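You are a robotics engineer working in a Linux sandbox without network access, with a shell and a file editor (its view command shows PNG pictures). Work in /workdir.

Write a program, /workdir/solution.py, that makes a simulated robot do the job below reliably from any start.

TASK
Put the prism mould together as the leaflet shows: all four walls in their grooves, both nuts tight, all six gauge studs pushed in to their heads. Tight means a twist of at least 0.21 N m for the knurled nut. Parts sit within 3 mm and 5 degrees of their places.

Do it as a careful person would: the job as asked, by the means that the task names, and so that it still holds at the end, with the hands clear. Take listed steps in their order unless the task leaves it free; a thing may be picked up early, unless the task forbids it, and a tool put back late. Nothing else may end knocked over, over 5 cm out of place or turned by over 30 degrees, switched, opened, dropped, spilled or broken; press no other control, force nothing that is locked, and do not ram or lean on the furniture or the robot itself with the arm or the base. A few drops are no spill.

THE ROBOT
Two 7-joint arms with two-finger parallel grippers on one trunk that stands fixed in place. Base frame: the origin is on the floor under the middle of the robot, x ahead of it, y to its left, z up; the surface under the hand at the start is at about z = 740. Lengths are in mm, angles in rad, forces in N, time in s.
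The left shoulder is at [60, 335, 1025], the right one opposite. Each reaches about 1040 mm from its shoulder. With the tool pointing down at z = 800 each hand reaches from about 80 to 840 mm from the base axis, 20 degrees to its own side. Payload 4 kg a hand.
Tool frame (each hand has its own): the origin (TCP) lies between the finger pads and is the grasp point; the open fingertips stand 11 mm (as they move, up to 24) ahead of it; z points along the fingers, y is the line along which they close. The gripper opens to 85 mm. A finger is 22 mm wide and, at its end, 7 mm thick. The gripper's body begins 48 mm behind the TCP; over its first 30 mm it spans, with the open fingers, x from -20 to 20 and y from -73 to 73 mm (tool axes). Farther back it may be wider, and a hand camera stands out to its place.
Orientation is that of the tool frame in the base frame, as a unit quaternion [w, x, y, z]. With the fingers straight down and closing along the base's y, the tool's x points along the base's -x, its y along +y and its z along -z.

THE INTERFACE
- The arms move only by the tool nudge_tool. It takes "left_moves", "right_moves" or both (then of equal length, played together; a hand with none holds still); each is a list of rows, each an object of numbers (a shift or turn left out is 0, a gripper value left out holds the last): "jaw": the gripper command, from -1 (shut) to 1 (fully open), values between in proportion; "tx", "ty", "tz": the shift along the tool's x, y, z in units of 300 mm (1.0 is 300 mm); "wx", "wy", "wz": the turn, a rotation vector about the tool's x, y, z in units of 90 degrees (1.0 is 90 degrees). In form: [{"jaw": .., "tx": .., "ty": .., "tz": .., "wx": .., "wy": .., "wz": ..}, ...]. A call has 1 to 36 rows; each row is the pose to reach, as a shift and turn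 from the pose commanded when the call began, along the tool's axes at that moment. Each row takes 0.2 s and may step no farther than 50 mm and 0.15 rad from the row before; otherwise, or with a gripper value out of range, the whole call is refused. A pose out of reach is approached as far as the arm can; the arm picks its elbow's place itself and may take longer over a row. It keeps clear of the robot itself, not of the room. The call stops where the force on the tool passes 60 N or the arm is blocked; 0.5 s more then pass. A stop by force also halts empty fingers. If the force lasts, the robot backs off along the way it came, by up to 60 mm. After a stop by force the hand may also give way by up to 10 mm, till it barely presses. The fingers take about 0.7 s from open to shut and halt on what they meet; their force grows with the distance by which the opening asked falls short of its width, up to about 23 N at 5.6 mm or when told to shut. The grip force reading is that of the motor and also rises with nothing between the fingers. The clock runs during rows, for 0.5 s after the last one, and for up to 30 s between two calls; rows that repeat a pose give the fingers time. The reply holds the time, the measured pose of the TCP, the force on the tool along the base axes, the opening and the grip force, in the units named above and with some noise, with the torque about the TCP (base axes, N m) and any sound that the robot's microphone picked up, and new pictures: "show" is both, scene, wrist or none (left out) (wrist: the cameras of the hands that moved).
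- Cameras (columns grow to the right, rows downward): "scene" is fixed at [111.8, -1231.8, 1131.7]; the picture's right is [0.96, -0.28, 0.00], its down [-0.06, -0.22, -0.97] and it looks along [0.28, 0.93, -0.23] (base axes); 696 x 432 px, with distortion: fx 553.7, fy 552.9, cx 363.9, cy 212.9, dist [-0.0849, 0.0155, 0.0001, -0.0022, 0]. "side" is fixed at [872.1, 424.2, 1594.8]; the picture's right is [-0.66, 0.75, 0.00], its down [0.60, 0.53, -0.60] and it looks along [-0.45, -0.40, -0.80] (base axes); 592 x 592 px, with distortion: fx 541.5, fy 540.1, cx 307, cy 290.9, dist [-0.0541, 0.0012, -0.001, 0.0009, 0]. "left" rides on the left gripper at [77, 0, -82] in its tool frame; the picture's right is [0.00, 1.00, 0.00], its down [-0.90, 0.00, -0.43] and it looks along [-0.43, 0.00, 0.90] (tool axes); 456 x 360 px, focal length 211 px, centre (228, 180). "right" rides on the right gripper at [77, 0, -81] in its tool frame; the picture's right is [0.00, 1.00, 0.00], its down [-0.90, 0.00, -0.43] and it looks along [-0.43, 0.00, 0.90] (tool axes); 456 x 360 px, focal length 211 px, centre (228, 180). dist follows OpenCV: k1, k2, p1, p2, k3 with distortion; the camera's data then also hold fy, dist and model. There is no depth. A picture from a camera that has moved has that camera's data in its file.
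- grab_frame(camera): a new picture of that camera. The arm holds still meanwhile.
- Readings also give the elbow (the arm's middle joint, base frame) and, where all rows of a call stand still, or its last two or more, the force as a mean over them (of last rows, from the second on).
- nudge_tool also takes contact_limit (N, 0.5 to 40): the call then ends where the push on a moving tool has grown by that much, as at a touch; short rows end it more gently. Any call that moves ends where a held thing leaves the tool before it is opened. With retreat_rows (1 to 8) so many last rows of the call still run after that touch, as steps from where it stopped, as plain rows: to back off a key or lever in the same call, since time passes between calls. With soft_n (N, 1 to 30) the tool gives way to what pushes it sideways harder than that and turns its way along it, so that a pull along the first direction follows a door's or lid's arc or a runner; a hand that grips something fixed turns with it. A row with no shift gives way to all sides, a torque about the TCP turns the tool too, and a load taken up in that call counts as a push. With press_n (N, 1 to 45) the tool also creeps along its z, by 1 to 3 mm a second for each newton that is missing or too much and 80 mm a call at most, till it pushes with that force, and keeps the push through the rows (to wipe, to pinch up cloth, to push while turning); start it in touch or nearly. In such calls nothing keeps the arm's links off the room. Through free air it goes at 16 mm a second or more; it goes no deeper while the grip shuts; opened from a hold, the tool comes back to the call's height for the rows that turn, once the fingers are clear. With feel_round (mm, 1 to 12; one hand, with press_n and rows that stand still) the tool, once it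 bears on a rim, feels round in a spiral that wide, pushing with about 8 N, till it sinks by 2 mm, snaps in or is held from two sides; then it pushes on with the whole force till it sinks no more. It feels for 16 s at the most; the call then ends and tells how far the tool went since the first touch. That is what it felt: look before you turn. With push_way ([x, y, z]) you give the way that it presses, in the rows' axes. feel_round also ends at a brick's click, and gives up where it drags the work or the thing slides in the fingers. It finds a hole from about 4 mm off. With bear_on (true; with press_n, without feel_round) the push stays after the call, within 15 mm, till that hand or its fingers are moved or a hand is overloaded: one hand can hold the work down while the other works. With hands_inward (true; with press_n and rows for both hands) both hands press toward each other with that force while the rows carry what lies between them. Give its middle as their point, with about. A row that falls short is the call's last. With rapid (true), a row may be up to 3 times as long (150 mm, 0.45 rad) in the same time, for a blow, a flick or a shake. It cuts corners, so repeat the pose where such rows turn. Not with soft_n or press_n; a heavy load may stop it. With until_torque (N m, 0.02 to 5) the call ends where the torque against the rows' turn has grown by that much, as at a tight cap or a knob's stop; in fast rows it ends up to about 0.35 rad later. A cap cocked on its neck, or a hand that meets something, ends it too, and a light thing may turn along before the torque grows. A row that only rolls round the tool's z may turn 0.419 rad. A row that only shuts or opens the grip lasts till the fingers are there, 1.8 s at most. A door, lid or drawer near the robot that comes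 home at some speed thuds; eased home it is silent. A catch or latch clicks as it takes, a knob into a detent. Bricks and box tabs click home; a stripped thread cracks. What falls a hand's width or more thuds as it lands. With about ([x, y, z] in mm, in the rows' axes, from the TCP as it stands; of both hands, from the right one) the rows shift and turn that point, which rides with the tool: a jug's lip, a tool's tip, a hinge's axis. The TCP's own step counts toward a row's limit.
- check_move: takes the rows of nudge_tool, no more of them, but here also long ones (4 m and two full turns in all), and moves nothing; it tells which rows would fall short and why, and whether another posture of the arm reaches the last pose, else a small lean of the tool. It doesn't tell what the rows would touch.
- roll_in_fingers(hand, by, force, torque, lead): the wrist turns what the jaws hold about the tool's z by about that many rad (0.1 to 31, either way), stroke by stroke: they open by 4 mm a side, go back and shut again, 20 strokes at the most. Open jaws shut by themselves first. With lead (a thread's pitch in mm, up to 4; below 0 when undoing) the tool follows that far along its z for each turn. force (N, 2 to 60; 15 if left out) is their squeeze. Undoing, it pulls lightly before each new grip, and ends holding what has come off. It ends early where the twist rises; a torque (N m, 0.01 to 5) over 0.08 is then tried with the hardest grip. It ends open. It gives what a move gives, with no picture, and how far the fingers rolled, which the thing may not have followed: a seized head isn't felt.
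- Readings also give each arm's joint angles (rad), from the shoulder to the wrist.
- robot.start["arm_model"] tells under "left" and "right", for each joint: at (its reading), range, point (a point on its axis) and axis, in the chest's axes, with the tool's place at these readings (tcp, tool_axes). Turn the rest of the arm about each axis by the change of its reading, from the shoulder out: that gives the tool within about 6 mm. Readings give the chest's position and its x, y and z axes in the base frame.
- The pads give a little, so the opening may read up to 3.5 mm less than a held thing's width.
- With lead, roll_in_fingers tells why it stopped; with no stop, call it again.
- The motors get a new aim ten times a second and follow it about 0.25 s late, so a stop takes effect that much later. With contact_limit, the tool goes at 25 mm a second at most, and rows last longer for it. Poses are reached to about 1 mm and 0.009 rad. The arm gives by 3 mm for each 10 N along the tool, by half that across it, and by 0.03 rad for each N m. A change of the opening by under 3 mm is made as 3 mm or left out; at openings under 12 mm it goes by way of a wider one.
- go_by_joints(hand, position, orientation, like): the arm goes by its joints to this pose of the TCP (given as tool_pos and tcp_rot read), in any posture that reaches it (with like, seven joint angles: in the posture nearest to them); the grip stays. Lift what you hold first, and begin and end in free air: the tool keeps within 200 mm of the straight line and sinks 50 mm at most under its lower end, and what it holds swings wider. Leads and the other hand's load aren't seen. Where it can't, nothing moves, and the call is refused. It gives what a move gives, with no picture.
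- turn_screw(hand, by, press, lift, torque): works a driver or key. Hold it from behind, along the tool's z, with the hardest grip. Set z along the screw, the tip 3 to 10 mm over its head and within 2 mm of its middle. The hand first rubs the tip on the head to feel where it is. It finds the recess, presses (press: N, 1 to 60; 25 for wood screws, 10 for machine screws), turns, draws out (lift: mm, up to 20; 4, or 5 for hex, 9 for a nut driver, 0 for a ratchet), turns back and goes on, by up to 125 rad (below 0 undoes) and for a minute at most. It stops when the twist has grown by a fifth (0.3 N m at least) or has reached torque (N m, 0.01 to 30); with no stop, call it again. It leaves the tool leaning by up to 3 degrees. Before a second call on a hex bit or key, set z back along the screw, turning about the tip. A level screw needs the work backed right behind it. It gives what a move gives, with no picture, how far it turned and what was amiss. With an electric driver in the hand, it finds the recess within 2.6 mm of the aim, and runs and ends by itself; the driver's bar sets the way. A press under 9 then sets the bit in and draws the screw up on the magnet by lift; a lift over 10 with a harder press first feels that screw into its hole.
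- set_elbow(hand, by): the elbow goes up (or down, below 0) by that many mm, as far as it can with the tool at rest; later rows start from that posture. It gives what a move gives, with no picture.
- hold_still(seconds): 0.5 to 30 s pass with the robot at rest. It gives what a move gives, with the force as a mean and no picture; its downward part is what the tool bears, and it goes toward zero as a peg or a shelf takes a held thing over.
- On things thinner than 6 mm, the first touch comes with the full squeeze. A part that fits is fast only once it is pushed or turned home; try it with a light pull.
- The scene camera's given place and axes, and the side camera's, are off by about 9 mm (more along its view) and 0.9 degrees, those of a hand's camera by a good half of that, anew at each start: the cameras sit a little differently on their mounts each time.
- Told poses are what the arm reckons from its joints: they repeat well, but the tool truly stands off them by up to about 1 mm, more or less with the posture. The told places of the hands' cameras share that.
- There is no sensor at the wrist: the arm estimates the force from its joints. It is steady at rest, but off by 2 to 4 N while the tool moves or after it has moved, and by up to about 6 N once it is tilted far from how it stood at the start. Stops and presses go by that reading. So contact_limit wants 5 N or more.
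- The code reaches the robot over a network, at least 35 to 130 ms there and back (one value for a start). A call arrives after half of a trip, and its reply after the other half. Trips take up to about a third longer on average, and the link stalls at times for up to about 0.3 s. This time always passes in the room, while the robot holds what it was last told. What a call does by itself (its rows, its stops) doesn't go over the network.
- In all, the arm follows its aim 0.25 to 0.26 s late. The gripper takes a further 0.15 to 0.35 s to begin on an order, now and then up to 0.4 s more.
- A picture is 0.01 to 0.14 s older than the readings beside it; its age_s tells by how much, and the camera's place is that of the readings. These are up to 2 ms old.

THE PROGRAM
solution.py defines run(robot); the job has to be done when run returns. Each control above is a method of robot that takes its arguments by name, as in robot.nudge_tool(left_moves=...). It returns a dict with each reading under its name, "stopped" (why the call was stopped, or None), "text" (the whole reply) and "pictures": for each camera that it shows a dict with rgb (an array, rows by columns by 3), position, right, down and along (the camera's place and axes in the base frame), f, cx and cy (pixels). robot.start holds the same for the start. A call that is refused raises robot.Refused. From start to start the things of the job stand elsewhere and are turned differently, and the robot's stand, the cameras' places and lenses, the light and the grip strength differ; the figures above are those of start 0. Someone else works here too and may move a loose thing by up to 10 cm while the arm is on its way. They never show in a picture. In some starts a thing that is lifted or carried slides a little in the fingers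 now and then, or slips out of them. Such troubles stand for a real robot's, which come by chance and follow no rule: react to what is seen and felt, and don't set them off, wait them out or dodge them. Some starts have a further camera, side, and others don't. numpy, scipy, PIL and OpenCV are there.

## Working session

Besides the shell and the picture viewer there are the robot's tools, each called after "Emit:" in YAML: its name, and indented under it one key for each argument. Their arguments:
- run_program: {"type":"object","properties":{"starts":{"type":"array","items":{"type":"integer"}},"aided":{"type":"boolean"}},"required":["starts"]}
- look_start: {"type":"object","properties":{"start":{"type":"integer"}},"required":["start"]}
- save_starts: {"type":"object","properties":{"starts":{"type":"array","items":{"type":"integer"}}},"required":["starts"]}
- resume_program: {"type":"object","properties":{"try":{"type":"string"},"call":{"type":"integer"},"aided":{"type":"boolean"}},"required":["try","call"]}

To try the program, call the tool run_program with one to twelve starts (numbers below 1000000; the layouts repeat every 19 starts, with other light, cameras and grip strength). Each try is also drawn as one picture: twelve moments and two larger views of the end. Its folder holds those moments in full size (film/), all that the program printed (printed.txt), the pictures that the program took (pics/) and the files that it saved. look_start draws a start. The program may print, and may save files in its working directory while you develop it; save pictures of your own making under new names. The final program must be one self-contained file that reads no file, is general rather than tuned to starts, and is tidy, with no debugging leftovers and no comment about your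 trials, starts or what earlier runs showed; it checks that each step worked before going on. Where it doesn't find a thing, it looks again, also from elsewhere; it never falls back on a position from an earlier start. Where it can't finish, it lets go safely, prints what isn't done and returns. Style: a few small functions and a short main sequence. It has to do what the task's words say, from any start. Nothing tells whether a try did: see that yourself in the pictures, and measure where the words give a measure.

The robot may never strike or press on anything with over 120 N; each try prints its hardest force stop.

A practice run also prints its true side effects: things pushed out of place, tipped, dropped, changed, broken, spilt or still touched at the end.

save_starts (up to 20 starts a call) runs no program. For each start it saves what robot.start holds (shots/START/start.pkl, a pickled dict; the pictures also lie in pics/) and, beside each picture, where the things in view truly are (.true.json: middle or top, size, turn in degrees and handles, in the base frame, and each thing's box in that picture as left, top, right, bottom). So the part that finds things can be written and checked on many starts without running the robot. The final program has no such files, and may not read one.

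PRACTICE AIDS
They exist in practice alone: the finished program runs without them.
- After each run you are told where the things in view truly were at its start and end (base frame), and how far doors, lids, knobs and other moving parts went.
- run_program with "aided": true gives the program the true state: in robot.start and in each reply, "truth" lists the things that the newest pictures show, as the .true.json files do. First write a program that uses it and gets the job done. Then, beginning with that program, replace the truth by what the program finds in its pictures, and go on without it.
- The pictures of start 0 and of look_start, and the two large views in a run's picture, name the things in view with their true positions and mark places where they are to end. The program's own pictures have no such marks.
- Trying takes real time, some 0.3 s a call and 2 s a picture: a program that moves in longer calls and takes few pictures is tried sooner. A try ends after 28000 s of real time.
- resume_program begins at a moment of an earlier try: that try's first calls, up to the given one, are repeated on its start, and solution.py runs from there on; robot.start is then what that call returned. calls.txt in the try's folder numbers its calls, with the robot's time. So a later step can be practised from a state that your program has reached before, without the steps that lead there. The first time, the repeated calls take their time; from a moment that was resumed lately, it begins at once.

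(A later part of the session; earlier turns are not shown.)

```bash
cd /workdir; ls -la src dev; cat build.sh; wc -l src/*
```

```text
dev:
total 236
drwxr-xr-x  2 agent agent  4096 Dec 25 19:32 .
drwxr-xr-x 10 agent agent  4096 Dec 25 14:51 ..
-rw-r--r--  1 agent agent 64601 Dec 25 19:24 _lib.py
-rw-r--r--  1 agent agent  1232 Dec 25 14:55 c1.py
-rw-r--r--  1 agent agent   957 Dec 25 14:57 c2.py
-rw-r--r--  1 agent agent  1319 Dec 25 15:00 c3.py
-rw-r--r--  1 agent agent  1310 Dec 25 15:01 c4.py
-rw-r--r--  1 agent agent   893 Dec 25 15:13 d1.py
-rw-r--r--  1 agent agent   678 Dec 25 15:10 d2.py
-rw-r--r--  1 agent agent   752 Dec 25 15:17 d3.py
-rw-r--r--  1 agent agent  1003 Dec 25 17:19 e1.py
-rw-r--r--  1 agent agent   738 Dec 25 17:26 e2.py
-rw-r--r--  1 agent agent  1284 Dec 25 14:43 g1.py
-rw-r--r--  1 agent agent  1748 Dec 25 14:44 g2.py
-rw-r--r--  1 agent agent  1544 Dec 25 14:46 g3.py
-rw-r--r--  1 agent agent  7782 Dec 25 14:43 geo.py
-rw-r--r--  1 agent agent  1314 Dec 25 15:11 l1.py
-rw-r--r--  1 agent agent   598 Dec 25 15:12 l2.py
-rw-r--r--  1 agent agent  2036 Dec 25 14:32 lib0.py
-rw-r--r--  1 agent agent  2348 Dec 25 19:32 log.py
-rw-r--r--  1 agent agent  1099 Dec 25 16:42 m.py
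-rw-r--r--  1 agent agent  3453 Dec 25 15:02 mounts.pkl
-rw-r--r--  1 agent agent   658 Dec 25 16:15 o1.txt
-rw-r--r--  1 agent agent   671 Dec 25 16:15 o2.txt
-rw-r--r--  1 agent agent  2566 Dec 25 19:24 off.py
-rw-r--r--  1 agent agent  1063 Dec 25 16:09 p1.py
-rw-r--r--  1 agent agent  1122 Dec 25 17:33 pl.py
-rw-r--r--  1 agent agent  1789 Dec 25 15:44 rd.py
-rw-r--r--  1 agent agent  2008 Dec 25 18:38 res.py
-rw-r--r--  1 agent agent    68 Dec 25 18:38 resume.txt
-rw-r--r--  1 agent agent   833 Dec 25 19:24 s1.py
-rw-r--r--  1 agent agent   429 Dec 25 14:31 sheet.py
-rw-r--r--  1 agent agent   512 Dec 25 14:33 show.py
-rw-r--r--  1 agent agent   613 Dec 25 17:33 t_all.py
-rw-r--r--  1 agent agent  1158 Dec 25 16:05 t_arm.py
-rw-r--r--  1 agent agent  1781 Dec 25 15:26 t_first.py
-rw-r--r--  1 agent agent  2087 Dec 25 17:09 t_probe.py
-rw-r--r--  1 agent agent  1857 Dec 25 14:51 t_survey.py
-rw-r--r--  1 agent agent   179 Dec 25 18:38 t_wall.py
-rw-r--r--  1 agent agent   314 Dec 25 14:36 truth.py
-rw-r--r--  1 agent agent   885 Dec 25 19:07 x.py
-rw-r--r--  1 agent agent  1188 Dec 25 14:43 x_cam.pkl
-rw-r--r--  1 agent agent  1188 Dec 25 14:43 x_tool.pkl

src:
total 100
drwxr-xr-x  2 agent agent  4096 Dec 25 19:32 .
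drwxr-xr-x 10 agent agent  4096 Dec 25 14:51 ..
-rw-r--r--  1 agent agent  2744 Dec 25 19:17 a_frames.py
-rw-r--r--  1 agent agent  7893 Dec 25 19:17 b_shapes.py
-rw-r--r--  1 agent agent 12766 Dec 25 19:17 c_vision.py
-rw-r--r--  1 agent agent  7827 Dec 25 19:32 c_w_find.py
-rw-r--r--  1 agent agent  7178 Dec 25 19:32 d_hand.py
-rw-r--r--  1 agent agent  9701 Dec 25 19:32 e_bench.py
-rw-r--r--  1 agent agent  9968 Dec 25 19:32 f_handle.py
-rw-r--r--  1 agent agent 11770 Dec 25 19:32 g_assemble.py
-rw-r--r--  1 agent agent  8787 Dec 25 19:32 h_recover.py
#!/bin/bash
cd /workdir
if [ $# = 0 ]; then cat src/[a-z]_*.py | grep -v '^ *note(' > solution.py; else cat src/[a-z]_*.py > solution.py; fi
for f in "$@"; do printf '\n\n' >> solution.py; cat dev/$f.py >> solution.py; done
python3 -m py_compile solution.py
  100 src/a_frames.py
  175 src/b_shapes.py
  226 src/c_vision.py
  139 src/c_w_find.py
  163 src/d_hand.py
  213 src/e_bench.py
  203 src/f_handle.py
  249 src/g_assemble.py
  180 src/h_recover.py
 1648 total
```

```bash
cd /workdir; cat src/a_frames.py src/b_shapes.py src/c_vision.py
```

```text
"""Assembles the prism mould in the leaflet's order: end plates, nuts, walls, gauge studs.

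Every part is found in the hand cameras' pictures by fitting its edges. Poses are 4x4
matrices in mm. Long parts lie along their own x axis and are gripped across their y axis.
"""
import itertools
from collections import namedtuple
from functools import cached_property, lru_cache, partial

import cv2
import numpy as np
from numpy.linalg import inv, norm
from scipy.ndimage import gaussian_filter1d
from scipy.spatial import cKDTree
from scipy.spatial.transform import Rotation

TABLE = 740.0
DEG = np.pi / 180


class Trouble(Exception):
    """A step did not work out."""


# ---------------------------------------------------------------- frames

def frame(rotation=np.eye(3), position=(0, 0, 0)):
    pose = np.eye(4)
    pose[:3, :3], pose[:3, 3] = rotation, position
    return pose


def shift(x=0.0, y=0.0, z=0.0):
    return frame(position=(x, y, z))


def turn(axis, degrees):
    c, s = np.cos(degrees * DEG), np.sin(degrees * DEG)
    i, j = {"x": (1, 2), "y": (2, 0), "z": (0, 1)}[axis]
    pose = np.eye(4)
    pose[i, i], pose[i, j], pose[j, i], pose[j, j] = c, -s, s, c
    return pose


def twist(v):
    """The pose given by a shift (mm) and a rotation vector (rad)."""
    return frame(Rotation.from_rotvec(v[3:]).as_matrix(), v[:3])


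def twist_of(pose):
    return np.r_[pose[:3, 3], Rotation.from_matrix(pose[:3, :3]).as_rotvec()]


def apart(a, b):
    """Distance (mm) and angle (degrees) between two poses."""
    v = twist_of(inv(a) @ b)
    return norm(v[:3]), norm(v[3:]) / DEG


def nearest(poses, target):
    """The pose that is turned most nearly as the target is."""
    return min(poses, key=lambda pose: apart(pose, target)[1])


def heading(position, direction):
    """The frame whose x axis points along a direction and whose y axis is level."""
    x, y, z = direction
    return shift(*position) @ turn("z", np.arctan2(y, x) / DEG) @ turn("y", -np.arctan2(z, np.hypot(x, y)) / DEG)


def upright(pose):
    """The level frame at a pose, with its x axis turned as that of the pose."""
    return heading(pose[:3, 3], pose[:3, 0] * (1, 1, 0))


def apply(pose, points):
    return np.asarray(points, float) @ pose[:3, :3].T + pose[:3, 3]


def unit(v):
    return v / (norm(v, axis=-1, keepdims=True) + 1e-12)


def dot(a, b):
    return (a * b).sum(-1)


def cheapest(options):
    """The option whose first item, its cost, is least."""
    return min(options, key=lambda option: option[0], default=(np.inf,))


def spread(mm, degrees):
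    """Standard deviations of a pose along and about its own axes."""
    return np.r_[np.array(mm, float), np.array(degrees, float) * DEG] + 1e-6


DOWN = turn("y", 180)


# ---------------------------------------------------------------- shapes

def circle(radius, corners=24):
    angles = np.arange(corners) * 2 * np.pi / corners
    return radius * np.c_[np.cos(angles), np.sin(angles)]


def rectangle(x, y):
    return np.array([(-x, -y), (x, -y), (x, y), (-x, y)], float)


def edge(a, b, face1, face2, inner, spacing):
    """Samples of an edge: point, direction, the two faces' normals, weight off the outline."""
    count = max(1 if norm(b - a) < 9 else 6, int(norm(b - a) / spacing))
    return [np.r_[a + (b - a) * (k + 0.5) / count, unit(b - a), face1, face2, inner]
            for k in range(count)]


def prism(outline, low, high, axis=2, inner=1.0, ends=(0, 1), spacing=3.0):
    """Edge samples of a counter-clockwise outline drawn out along an axis."""
    def lift(uv, w):
        return np.roll(np.r_[uv, w], axis + 1)

    along = unit(np.roll(outline, -1, 0) - outline)
    out = np.c_[along[:, 1], -along[:, 0]]
    samples = []
    for i, a in enumerate(outline):
        b = outline[(i + 1) % len(outline)]
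        for end in ends:
            w = (low, high)[end]
            samples += edge(lift(a, w), lift(b, w), lift(out[i], 0), lift((0, 0), 2 * end - 1),
                            inner, spacing)
        if out[i - 1] @ along[i] < 0:
            sharp = out[i - 1] @ out[i] < 0.9
            samples += edge(lift(a, low), lift(a, high), lift(out[i - 1], 0), lift(out[i], 0),
                            inner * sharp, spacing)
    return samples


def hole(centre, normal, radius):
    normal = np.array(normal, float)
    u, v = np.roll(abs(normal), 1), np.roll(abs(normal), 2)
    return [np.r_[centre + radius * (c * u + s * v), c * v - s * u, normal, normal, 1.0]
            for c, s in circle(1, 10)]


class Shape:
    """A kind of thing: its colour, the axis that tells how it faces, edge samples and boxes for its bulk."""

    def __init__(self, name, colour, facing, samples, boxes, bevel=0.0):
        self.name, self.colour, self.facing, self.bevel = name, colour, facing, bevel
        self.samples = np.array(samples)
        self.points, self.boxes = self.samples[:, :3], np.array(boxes, float)
        low, high = self.boxes[0]
        self.half = -low
        grid = np.array(list(itertools.product(np.linspace(0.08, 0.92, 7), (0.3, 0.7), (0.3, 0.7))))
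        self.inside = low + grid * (high - low)
        self.top = np.c_[self.inside[::2, :2], np.full(len(grid) // 2, high[2])]


GROOVES = (-75, -25, 25, 75)
GAUGE_HOLES = (-50, 0, 50)
BASE_THICKNESS = 14.0


def base_shape():
    samples = prism(rectangle(110, 105), -BASE_THICKNESS, 0, inner=0, spacing=4)
    boxes = [((-110, -105, -BASE_THICKNESS), (110, 105, 0))]
    for x, y in itertools.product((-92, 92), (-88, 88)):
        height = 55 if x * y < 0 else 20
        boxes.append(((x - 3, y - 3, 0), (x + 3, y + 3, height)))
    return Shape("base", "dark", 2, samples, boxes, bevel=1.8)


def plate_shape():
    notches = [(x + dx, y) for x in GROOVES[::-1]
               for dx, y in ((5.4, 8), (5.4, 3.7), (-5.4, 3.7), (-5.4, 8))]
    outline = np.array([(-102, -8), (102, -8), (102, 8)] + notches + [(-102, 8)])
    samples = prism(outline, -20, 20)
    for sign in (-1, 1):
        for x in (-92, 92):
            samples += hole((x, 0, 20 * sign), (0, 0, sign), 3.3)
        for x in GAUGE_HOLES:
            samples += hole((x, 8 * sign, 0), (0, sign, 0), 3.2)
    cuts = [-102] + [x + dx for x in GROOVES for dx in (-5.4, 5.4)] + [102]
    lands = [((a, 0, -20), (b, 8, 20)) for a, b in zip(cuts[::2], cuts[1::2])]
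    return Shape("end plate", "blue", 1, samples, [((-102, -8, -20), (102, 3.7, 20))] + lands, bevel=0.4)


def leaflet_shape():
    up = np.array([0, 0, 1.0])
    rules = [((x, -141, 0), (x, 115, 0)) for x in (-101, 0, 101)] + [((-202, y, 0), (202, y, 0)) for y in (-13, 115)]
    printed = [sample for a, b in np.array(rules, float) for sample in edge(a, b, up, up, 1.0, 10)]
    return Shape("leaflet", "paper", 1, prism(rectangle(210, 148.5), -2, 0, ends=(1,), spacing=10) + printed,
                 [((-210, -148.5, -2), (210, 148.5, 0))])


BASE = base_shape()
PLATE = plate_shape()
WALL = Shape("wall", "steel", 1, prism(rectangle(84, 5), -20, 20), [((-84, -5, -20), (84, 5, 20))], bevel=0.4)
STUD = Shape("gauge stud", "brass", 0,
             prism(circle(8.08, 6), -10, 10, axis=0, spacing=2)
             + prism(circle(3, 16), 10, 33, axis=0, ends=(), spacing=2),
             [((-10, -6, -6), (10, 6, 6)), ((10, -2, -2), (35, 2, 2))])
NUT = Shape("nut", "brass", 2,
            prism(circle(13.8, 32), -5, 5) + prism(circle(8, 20), -9.7, -5, ends=(0,))
            + hole((0, 0, 5), (0, 0, 1), 3.2) + hole((0, 0, -9.7), (0, 0, -1), 3.2),
            [((-9.7, -9.7, -5), (9.7, 9.7, 5)), ((-13, -4.5, -5), (13, 4.5, 5)),
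             ((-4.5, -13, -5), (4.5, 13, 5)), ((-6, -6, -9.7), (6, 6, -5))])
LEAFLET = leaflet_shape()
BARS = (PLATE, WALL)


class Thing:
    """One thing on the table: is it on the mould, does it lie in no usual way, how clearly was it seen?"""

    def __init__(self, shape, pose):
        self.shape, self.pose = shape, pose
        self.placed, self.askew, self.score = False, False, 0.0

    @property
    def at(self):
        return self.pose[:3, 3]

    def distance(self, points):
        """How far each point is from the thing's bulk; below zero inside it."""
        local = apply(inv(self.pose), points)[:, None]
        out = np.maximum(self.shape.boxes[:, 0] - local, local - self.shape.boxes[:, 1])
        return (norm(np.maximum(out, 0), axis=2) + np.minimum(out.max(2), 0)).min(1)

    def hides(self, points, eye, margin):
        """Which points the thing, grown by the margin, covers as seen from the eye."""
        local = apply(inv(self.pose), points)[:, None]
        ray = apply(inv(self.pose), eye) - local + 1e-9
        a = (self.shape.boxes[:, 0] - margin - local) / ray
        b = (self.shape.boxes[:, 1] + margin - local) / ray
        enter, leave = np.minimum(a, b).max(2), np.maximum(a, b).min(2)
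        return ((enter < leave) & (leave > 0) & (enter < 1)).any(1)


def fingertip(opening):
    """How far the fingertips stand ahead of the TCP."""
    return np.sqrt(57.15 ** 2 - (opening / 2 - 5) ** 2) - 32.5


def hand_pieces(opening):
    """The hand as tapered blocks, each between two levels of (x range, y range, z); fingers first."""
    tip, h = fingertip(opening), opening / 2
    finger = [(11, h, h + 7, tip), (11, h, h + 8, tip - 6), (11, h, h + 14, tip - 8), (11, h, h + 14, tip - 37)]
    inner_link = [(19.5, h, h + 12, tip - 40), (19.5, 5, 22, -70)]
    outer_link = [(9, h, h + 14, tip - 35), (10, h + 5, h + 33, tip - 50), (9, 15, 73, -62), (9, 15, 68, -90)]
    pieces = [[((-x, x), (side * a, side * b), z) for x, a, b, z in pair]
              for side in (-1, 1) for link in (finger, inner_link, outer_link) for pair in zip(link, link[1:])]
    pieces.append([((-20, 20), (-20, 20), -52), ((-20, 20), (-42, 42), -85)])
    for xs, y, near, far in (((-57, 40), 38, -85, -125), ((60, 100), 16, -82, -120),
                             ((-40, 80), 50, -130, -180), ((-48, 48), 48, -180, -340)):
        pieces.append([(xs, (-y, y), near), (xs, (-y, y), far)])
    return [np.array([[[(x, y, z) for y in ys] for x in xs] for xs, ys, z in piece]) for piece in pieces]


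def block_points(corners, spacing):
    """Points spread through a block given by its 2 x 2 x 2 corners."""
    for axis in range(3):
        a, b = np.take(corners, 0, axis), np.take(corners, 1, axis)
        steps = np.linspace(0, 1, 2 + int(norm(b - a, axis=-1).max() / spacing))
        corners = np.stack([a + (b - a) * s for s in steps], axis)
    return corners.reshape(-1, 3)


@lru_cache
def hand_points(opening):
    return np.vstack([block_points(piece, 7 if piece[..., 2].min() > -45 else 28)
                      for piece in hand_pieces(opening)])


# ---------------------------------------------------------------- seeing

CAMERA_MOUNT = shift(76.8, 0, -81.5) @ turn("y", -25.47) @ turn("z", 90)
ORIENTATIONS, RIVAL_EDGES = 12, 3


class View:
    """One picture of a hand's camera."""

    def __init__(self, hand, picture):
        self.hand, self.focal = hand, picture["f"]
        self.centre = np.array([picture["cx"], picture["cy"]]) - 0.5
        axes = Rotation.from_matrix(np.c_[picture["right"], picture["down"], picture["along"]])
        self.told = frame(axes.as_matrix(), picture["position"]) @ inv(CAMERA_MOUNT)
        self.rgb = np.asarray(picture["rgb"], np.float32)
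        self.free = self.beside_hand(hand.opening)

    @property
    def tool(self):
        return shift(*self.hand.bias) @ self.told

    @property
    def camera(self):
        return self.tool @ self.hand.mount

    def pixels(self, seen):
        """Pixels of points given in the camera's frame."""
        return seen[..., :2] / np.maximum(seen[..., 2:], 5) * self.focal + self.centre

    def project(self, points):
        return self.pixels(apply(inv(self.camera), points))

    def ground(self, pixels, height):
        """Where the pixels' rays meet a level plane; far away if they do not."""
        flat = (np.asarray(pixels, float) - self.centre) / self.focal
        rays = np.c_[flat, np.ones(len(flat))] @ self.camera[:3, :3].T
        return self.camera[:3, 3] + rays * (height - self.camera[2, 3]) / np.minimum(rays[:, 2:], -0.02)

    def index(self, pixels):
        """Row and column of pixels; those outside the picture fall on its border, which is not free."""
        whole = np.clip(np.rint(pixels), 0, np.array(self.rgb.shape[1::-1]) - 1).astype(int)
        return whole[..., 1], whole[..., 0]

    def beside_hand(self, opening):
        covered = np.zeros(self.rgb.shape[:2], np.uint8)
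        for piece in hand_pieces(opening + 1)[:-4]:
            corners = self.pixels(apply(inv(self.hand.mount), piece.reshape(-1, 3)))
            cv2.fillConvexPoly(covered, cv2.convexHull(np.rint(corners).astype(np.int32)), 1)
        covered[[0, -1]] = covered[:, [0, -1]] = 1
        return cv2.dilate(covered, np.ones((7, 7) if self.hand.calibrated else (17, 17))) == 0

    def cover(self, thing):
        """Leave out the part of the picture that a thing takes up."""
        covered = np.zeros(self.free.shape, np.uint8)
        for box in thing.shape.boxes:
            corners = self.project(apply(thing.pose, list(itertools.product(*(box + [[-2], [2]]).T))))
            cv2.fillConvexPoly(covered, cv2.convexHull(np.rint(corners).astype(np.int32)), 1)
        self.free = self.free & (cv2.dilate(covered, np.ones((5, 5))) == 0)

    @cached_property
    def table_colours(self):
        grid = np.mgrid[380:740:10, -600:600:10, TABLE:TABLE + 1].reshape(3, -1).T
        where = self.index(self.project(grid))
        colours = self.rgb[where][self.free[where]]
        return 1 + (colours if len(colours) > 100 else self.rgb[self.free])

    @cached_property
    def balanced(self):
        """The picture scaled so that the table top is 1 in each colour."""
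        first = self.hand.first_view.table_colours
        tint = np.median(first / first.mean(1, keepdims=True), 0)
        return (self.rgb + 1) / np.float32(tint * np.percentile(self.table_colours.mean(1), 75))

    @cached_property
    def channels(self):
        """Lightness and stretched colour differences, which tell steel from a shadow."""
        return self.balanced @ np.float32([(100, 500, -100), (100, 0, 200), (100, -500, -100)])

    @cached_property
    def colours(self):
        rgb = cv2.GaussianBlur(self.balanced, (0, 0), 0.8)
        warmth, light = np.log(rgb[..., 0] / rgb[..., 2]), rgb.mean(2)
        return {"blue": warmth < -0.2, "brass": warmth > 0.35, "steel": (warmth > 0.03) & (warmth < 0.27),
                "dark": (abs(warmth - 0.05) < 0.2) & (light < 0.68), "paper": (warmth > 0.03) & (light > 0.6),
                "table": (abs(warmth) < 0.05) & (light > 0.65)}

    @cached_property
    def edges(self):
        """For each direction of an edge's normal, how clearly such an edge runs near each pixel."""
        smooth = cv2.GaussianBlur(self.channels, (0, 0), 0.9)
        dy, dx = np.gradient(smooth, axis=(0, 1))
        xx, xy, yy = dot(dx, dx), dot(dx, dy), dot(dy, dy)
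        angles = np.arange(ORIENTATIONS) * np.pi / ORIENTATIONS
        slopes = [np.sqrt(abs(c * c * xx + 2 * c * s * xy + s * s * yy))
                  for c, s in zip(np.cos(angles).tolist(), np.sin(angles).tolist())]
        maps = []
        for k, slope in enumerate(slopes):
            ridge = slope - np.maximum(1.3 * slopes[k - ORIENTATIONS // 2], cv2.GaussianBlur(slope, (0, 0), 2.5))
            maps.append(cv2.dilate(np.clip(ridge / 4 * 255, 0, 255).astype(np.uint8), np.ones((2, 2))))
        return np.array(maps)

    @cached_property
    def segments(self):
        images = self.channels[..., 0] * 0.7, cv2.GaussianBlur(self.channels[..., 1], (0, 0), 0.8) + 128
        found = [cv2.createLineSegmentDetector(quant=1.2).detect(np.uint8(image.clip(0, 255)))[0] for image in images]
        lines = np.vstack([np.zeros((0, 2, 2))] + [part.reshape(-1, 2, 2) for part in found if part is not None])
        return lines[self.free[self.index(lines.mean(1))] & (norm(lines[:, 0] - lines[:, 1], axis=1) > 14)]

    def edge_at(self, seen, along):
        """How clearly an edge runs along a direction at points in the camera's frame, and whether they are in view."""
        tangent = along[..., :2] * seen[..., 2:] - seen[..., :2] * along[..., 2:]
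        direction = np.rint(np.arctan2(tangent[..., 0], -tangent[..., 1]) / np.pi * ORIENTATIONS).astype(int)
        where = self.index(self.pixels(seen))
        return self.edges[(direction % ORIENTATIONS, *where)] / np.float32(255), self.free[where]

    def blobs(self, colour):
        """The middles of the patches of this colour that are about as large as a small part."""
        _, _, stats, centres = cv2.connectedComponentsWithStats(np.uint8(self.colours[colour] & self.free))
        places = self.ground(centres, TABLE + 8)
        area = stats[:, cv2.CC_STAT_AREA] * (norm(places - self.camera[:3, 3], axis=1) / self.focal) ** 2
        return centres[(area > 120) & (area < 2500) & on_table(places)]

    def find_edges(self, pixels, normals, reach):
        """How far along each normal the clearest few edges of the picture lie, and how strong they are."""
        steps = np.arange(-reach - 2, reach + 2.1, 0.25)
        lines = pixels[:, None] + steps[:, None] * normals[:, None]
        along = normals[:, None, ::-1] * (-1, 1)
        profile = sum(cv2.remap(self.channels, (lines + k * along).astype(np.float32), None, cv2.INTER_CUBIC,
                                borderMode=cv2.BORDER_REPLICATE) for k in (-1, 0, 1))
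        slope = norm(gaussian_filter1d(profile, 2.4, axis=1, order=1), axis=2) * 4 / 3
        before, peak, after = slope[:, :-2], slope[:, 1:-1], slope[:, 2:]
        strength = peak * (peak > before) * (peak >= after)
        offset = steps[1:-1] + 0.125 * (before - after) / np.minimum(before - 2 * peak + after, -1e-6)
        best = np.arange(len(pixels))[:, None], np.argsort(-strength, axis=1)[:, :RIVAL_EDGES]
        return offset[best].clip(-99, 99), strength[best]


def visible_edges(thing, view, others):
    """The thing's edge samples that the view shows: points, outward normals in the picture,
    weights, and whether they lie on the outline."""
    samples, eye = thing.shape.samples, view.camera[:3, 3]
    point, along, face1, face2 = (samples[:, k:k + 3] for k in (0, 3, 6, 9))
    ray = unit(apply(inv(thing.pose), eye) - point)
    outline = (dot(ray, face1) > 0) != (dot(ray, face2) > 0)
    weight = np.where(outline, 1, 0.7 * samples[:, 12] * (dot(ray, face1) > 0))
    out = unit(np.cross(along, ray))
    out *= np.where(dot(out, face1 + face2) < 0, -1, 1)[:, None]
    point = point - out * (thing.shape.bevel * outline * np.maximum(dot(out, face1 + face2) - 1, 0))[:, None]
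    points = apply(thing.pose, point)
    pixels = view.project(points)
    tangent = unit(view.project(apply(thing.pose, point + 0.1 * along)) - pixels)
    normals = tangent[:, ::-1] * (-1, 1)
    normals *= np.sign(dot(normals, view.project(apply(thing.pose, point + 0.1 * out)) - pixels))[:, None]
    keep = (weight > 0) & view.free[view.index(pixels)] & (abs(dot(along, ray)) < 0.97)
    keep[keep] = ~thing.hides(points[keep], eye, -0.25 - thing.shape.bevel)
    for other in others:
        if other is not thing:
            keep[keep] = ~other.hides(points[keep], eye, 0.0)
    points, pixels, normals, weight, outline = (a[keep] for a in (points, pixels, normals, weight, outline))
    gaps = pixels[:, None] - pixels
    across, sideways = abs(dot(gaps, normals[:, None])), norm(gaps, axis=2)
    crowded = ((across > 0.5) & (across < 3) & (sideways < 3 * across) & (abs(normals @ normals.T) > 0.95)).any(1)
    return points, normals, weight * np.where(crowded, 0.3 * outline, 1), outline


def measure_edges(things, view, others, reach):
    """For the things' edge samples in a view: how far off the picture's edges lie, how clear they are,
    the samples' weights, points and normals, and whether they lie on the outline."""
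    points, normals, weight, outline = map(np.concatenate, zip(
        *(visible_edges(thing, view, [*things, *others]) for thing in things)))
    offset = strength = np.zeros((0, RIVAL_EDGES))
    if len(points):
        offset, strength = view.find_edges(view.project(points), normals, reach)
    return offset, np.clip((strength - 3) / 9, 0, 1) * np.sqrt((strength + 1) / (strength[:, :1] + 1)), \
        weight, points, normals, outline


def edge_slopes(body, view, points, normals, outline):
    """How the edges move in the picture with the body's pose, the camera's mount and the glow round outlines."""
    to_camera, local = inv(view.camera) @ body, apply(inv(body), points)
    seen = apply(to_camera, local)
    slope = np.c_[normals, -dot(normals, seen[:, :2]) / seen[:, 2]] * view.focal / seen[:, 2:]
    turned = slope @ to_camera[:3, :3]
    return np.c_[turned, np.cross(local, turned), -slope, -np.cross(seen, slope), outline]


def best_step(slopes, offset, clarity, weight, state, reach):
    """The step that brings most samples onto edges, tried from several beginnings, and the share found.
    Steps and state are in units of the expected spread."""
    unity = np.eye(len(state))
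    scatter = np.linalg.cholesky(inv(unity + slopes.T @ slopes / (len(slopes) + 1) * (3 / reach) ** 2))
    steps = np.random.default_rng(0).normal(size=(int(6 * reach) if reach > 2 else 1, len(state))) @ scatter.T
    steps[0] = 0
    for width in np.geomspace(0.6 + 0.3 * reach, 0.4 + 0.08 * reach, 7):
        error = offset - (steps @ slopes.T)[..., None]
        nearness = 1 / (1 + (error / width) ** 2)
        merit = clarity * nearness
        trust = weight[:, None] * merit * nearness * (merit == merit.max(2, keepdims=True)) / 0.7 ** 2
        steps += np.linalg.solve((slopes.T * trust.sum(2)[:, None]) @ slopes + unity,
                                 (dot(trust, error) @ slopes - state - steps)[..., None])[..., 0]
    best = np.argmax(merit.max(2) @ weight - dot(state + steps, state + steps))
    found = (np.minimum(2 * clarity, 1) * (abs(error[best]) < 0.9)).max(1)
    return steps[best], found @ weight / (weight.sum() + 8)


def fit(things, views, sigma, about=None, others=(), reaches=(4, 2, 1.3), mount_sigma=None):
    """Move the things, as one body, till their edges fall on those in the pictures.

    sigma says how far they may be off along and about the axes of the frame `about`. With
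    mount_sigma the camera's mount is fitted too. Returns the share of the edges that were found.
    """
    hand = views[0].hand
    about = upright(things[0].pose) if about is None else about
    local, mount = [inv(about) @ thing.pose for thing in things], hand.mount
    prior = np.r_[sigma, np.zeros(6) if mount_sigma is None else mount_sigma, 0.25]
    state, body = np.zeros(13), about
    for reach in reaches:
        measured = [measure_edges(things, view, others, reach) for view in views]
        slopes = np.vstack([edge_slopes(body, view, *m[3:]) for view, m in zip(views, measured)]) * prior
        offset, clarity, weight = (np.concatenate([m[k] for m in measured]) for k in range(3))
        step, share = best_step(slopes, offset - slopes[:, 12:] * state[12], clarity, weight, state, reach)
        state += step
        body, hand.mount = about @ twist(state[:6] * prior[:6]), mount @ twist(state[6:12] * prior[6:12])
        for thing, pose in zip(things, local):
            thing.pose = body @ pose
    return share
```

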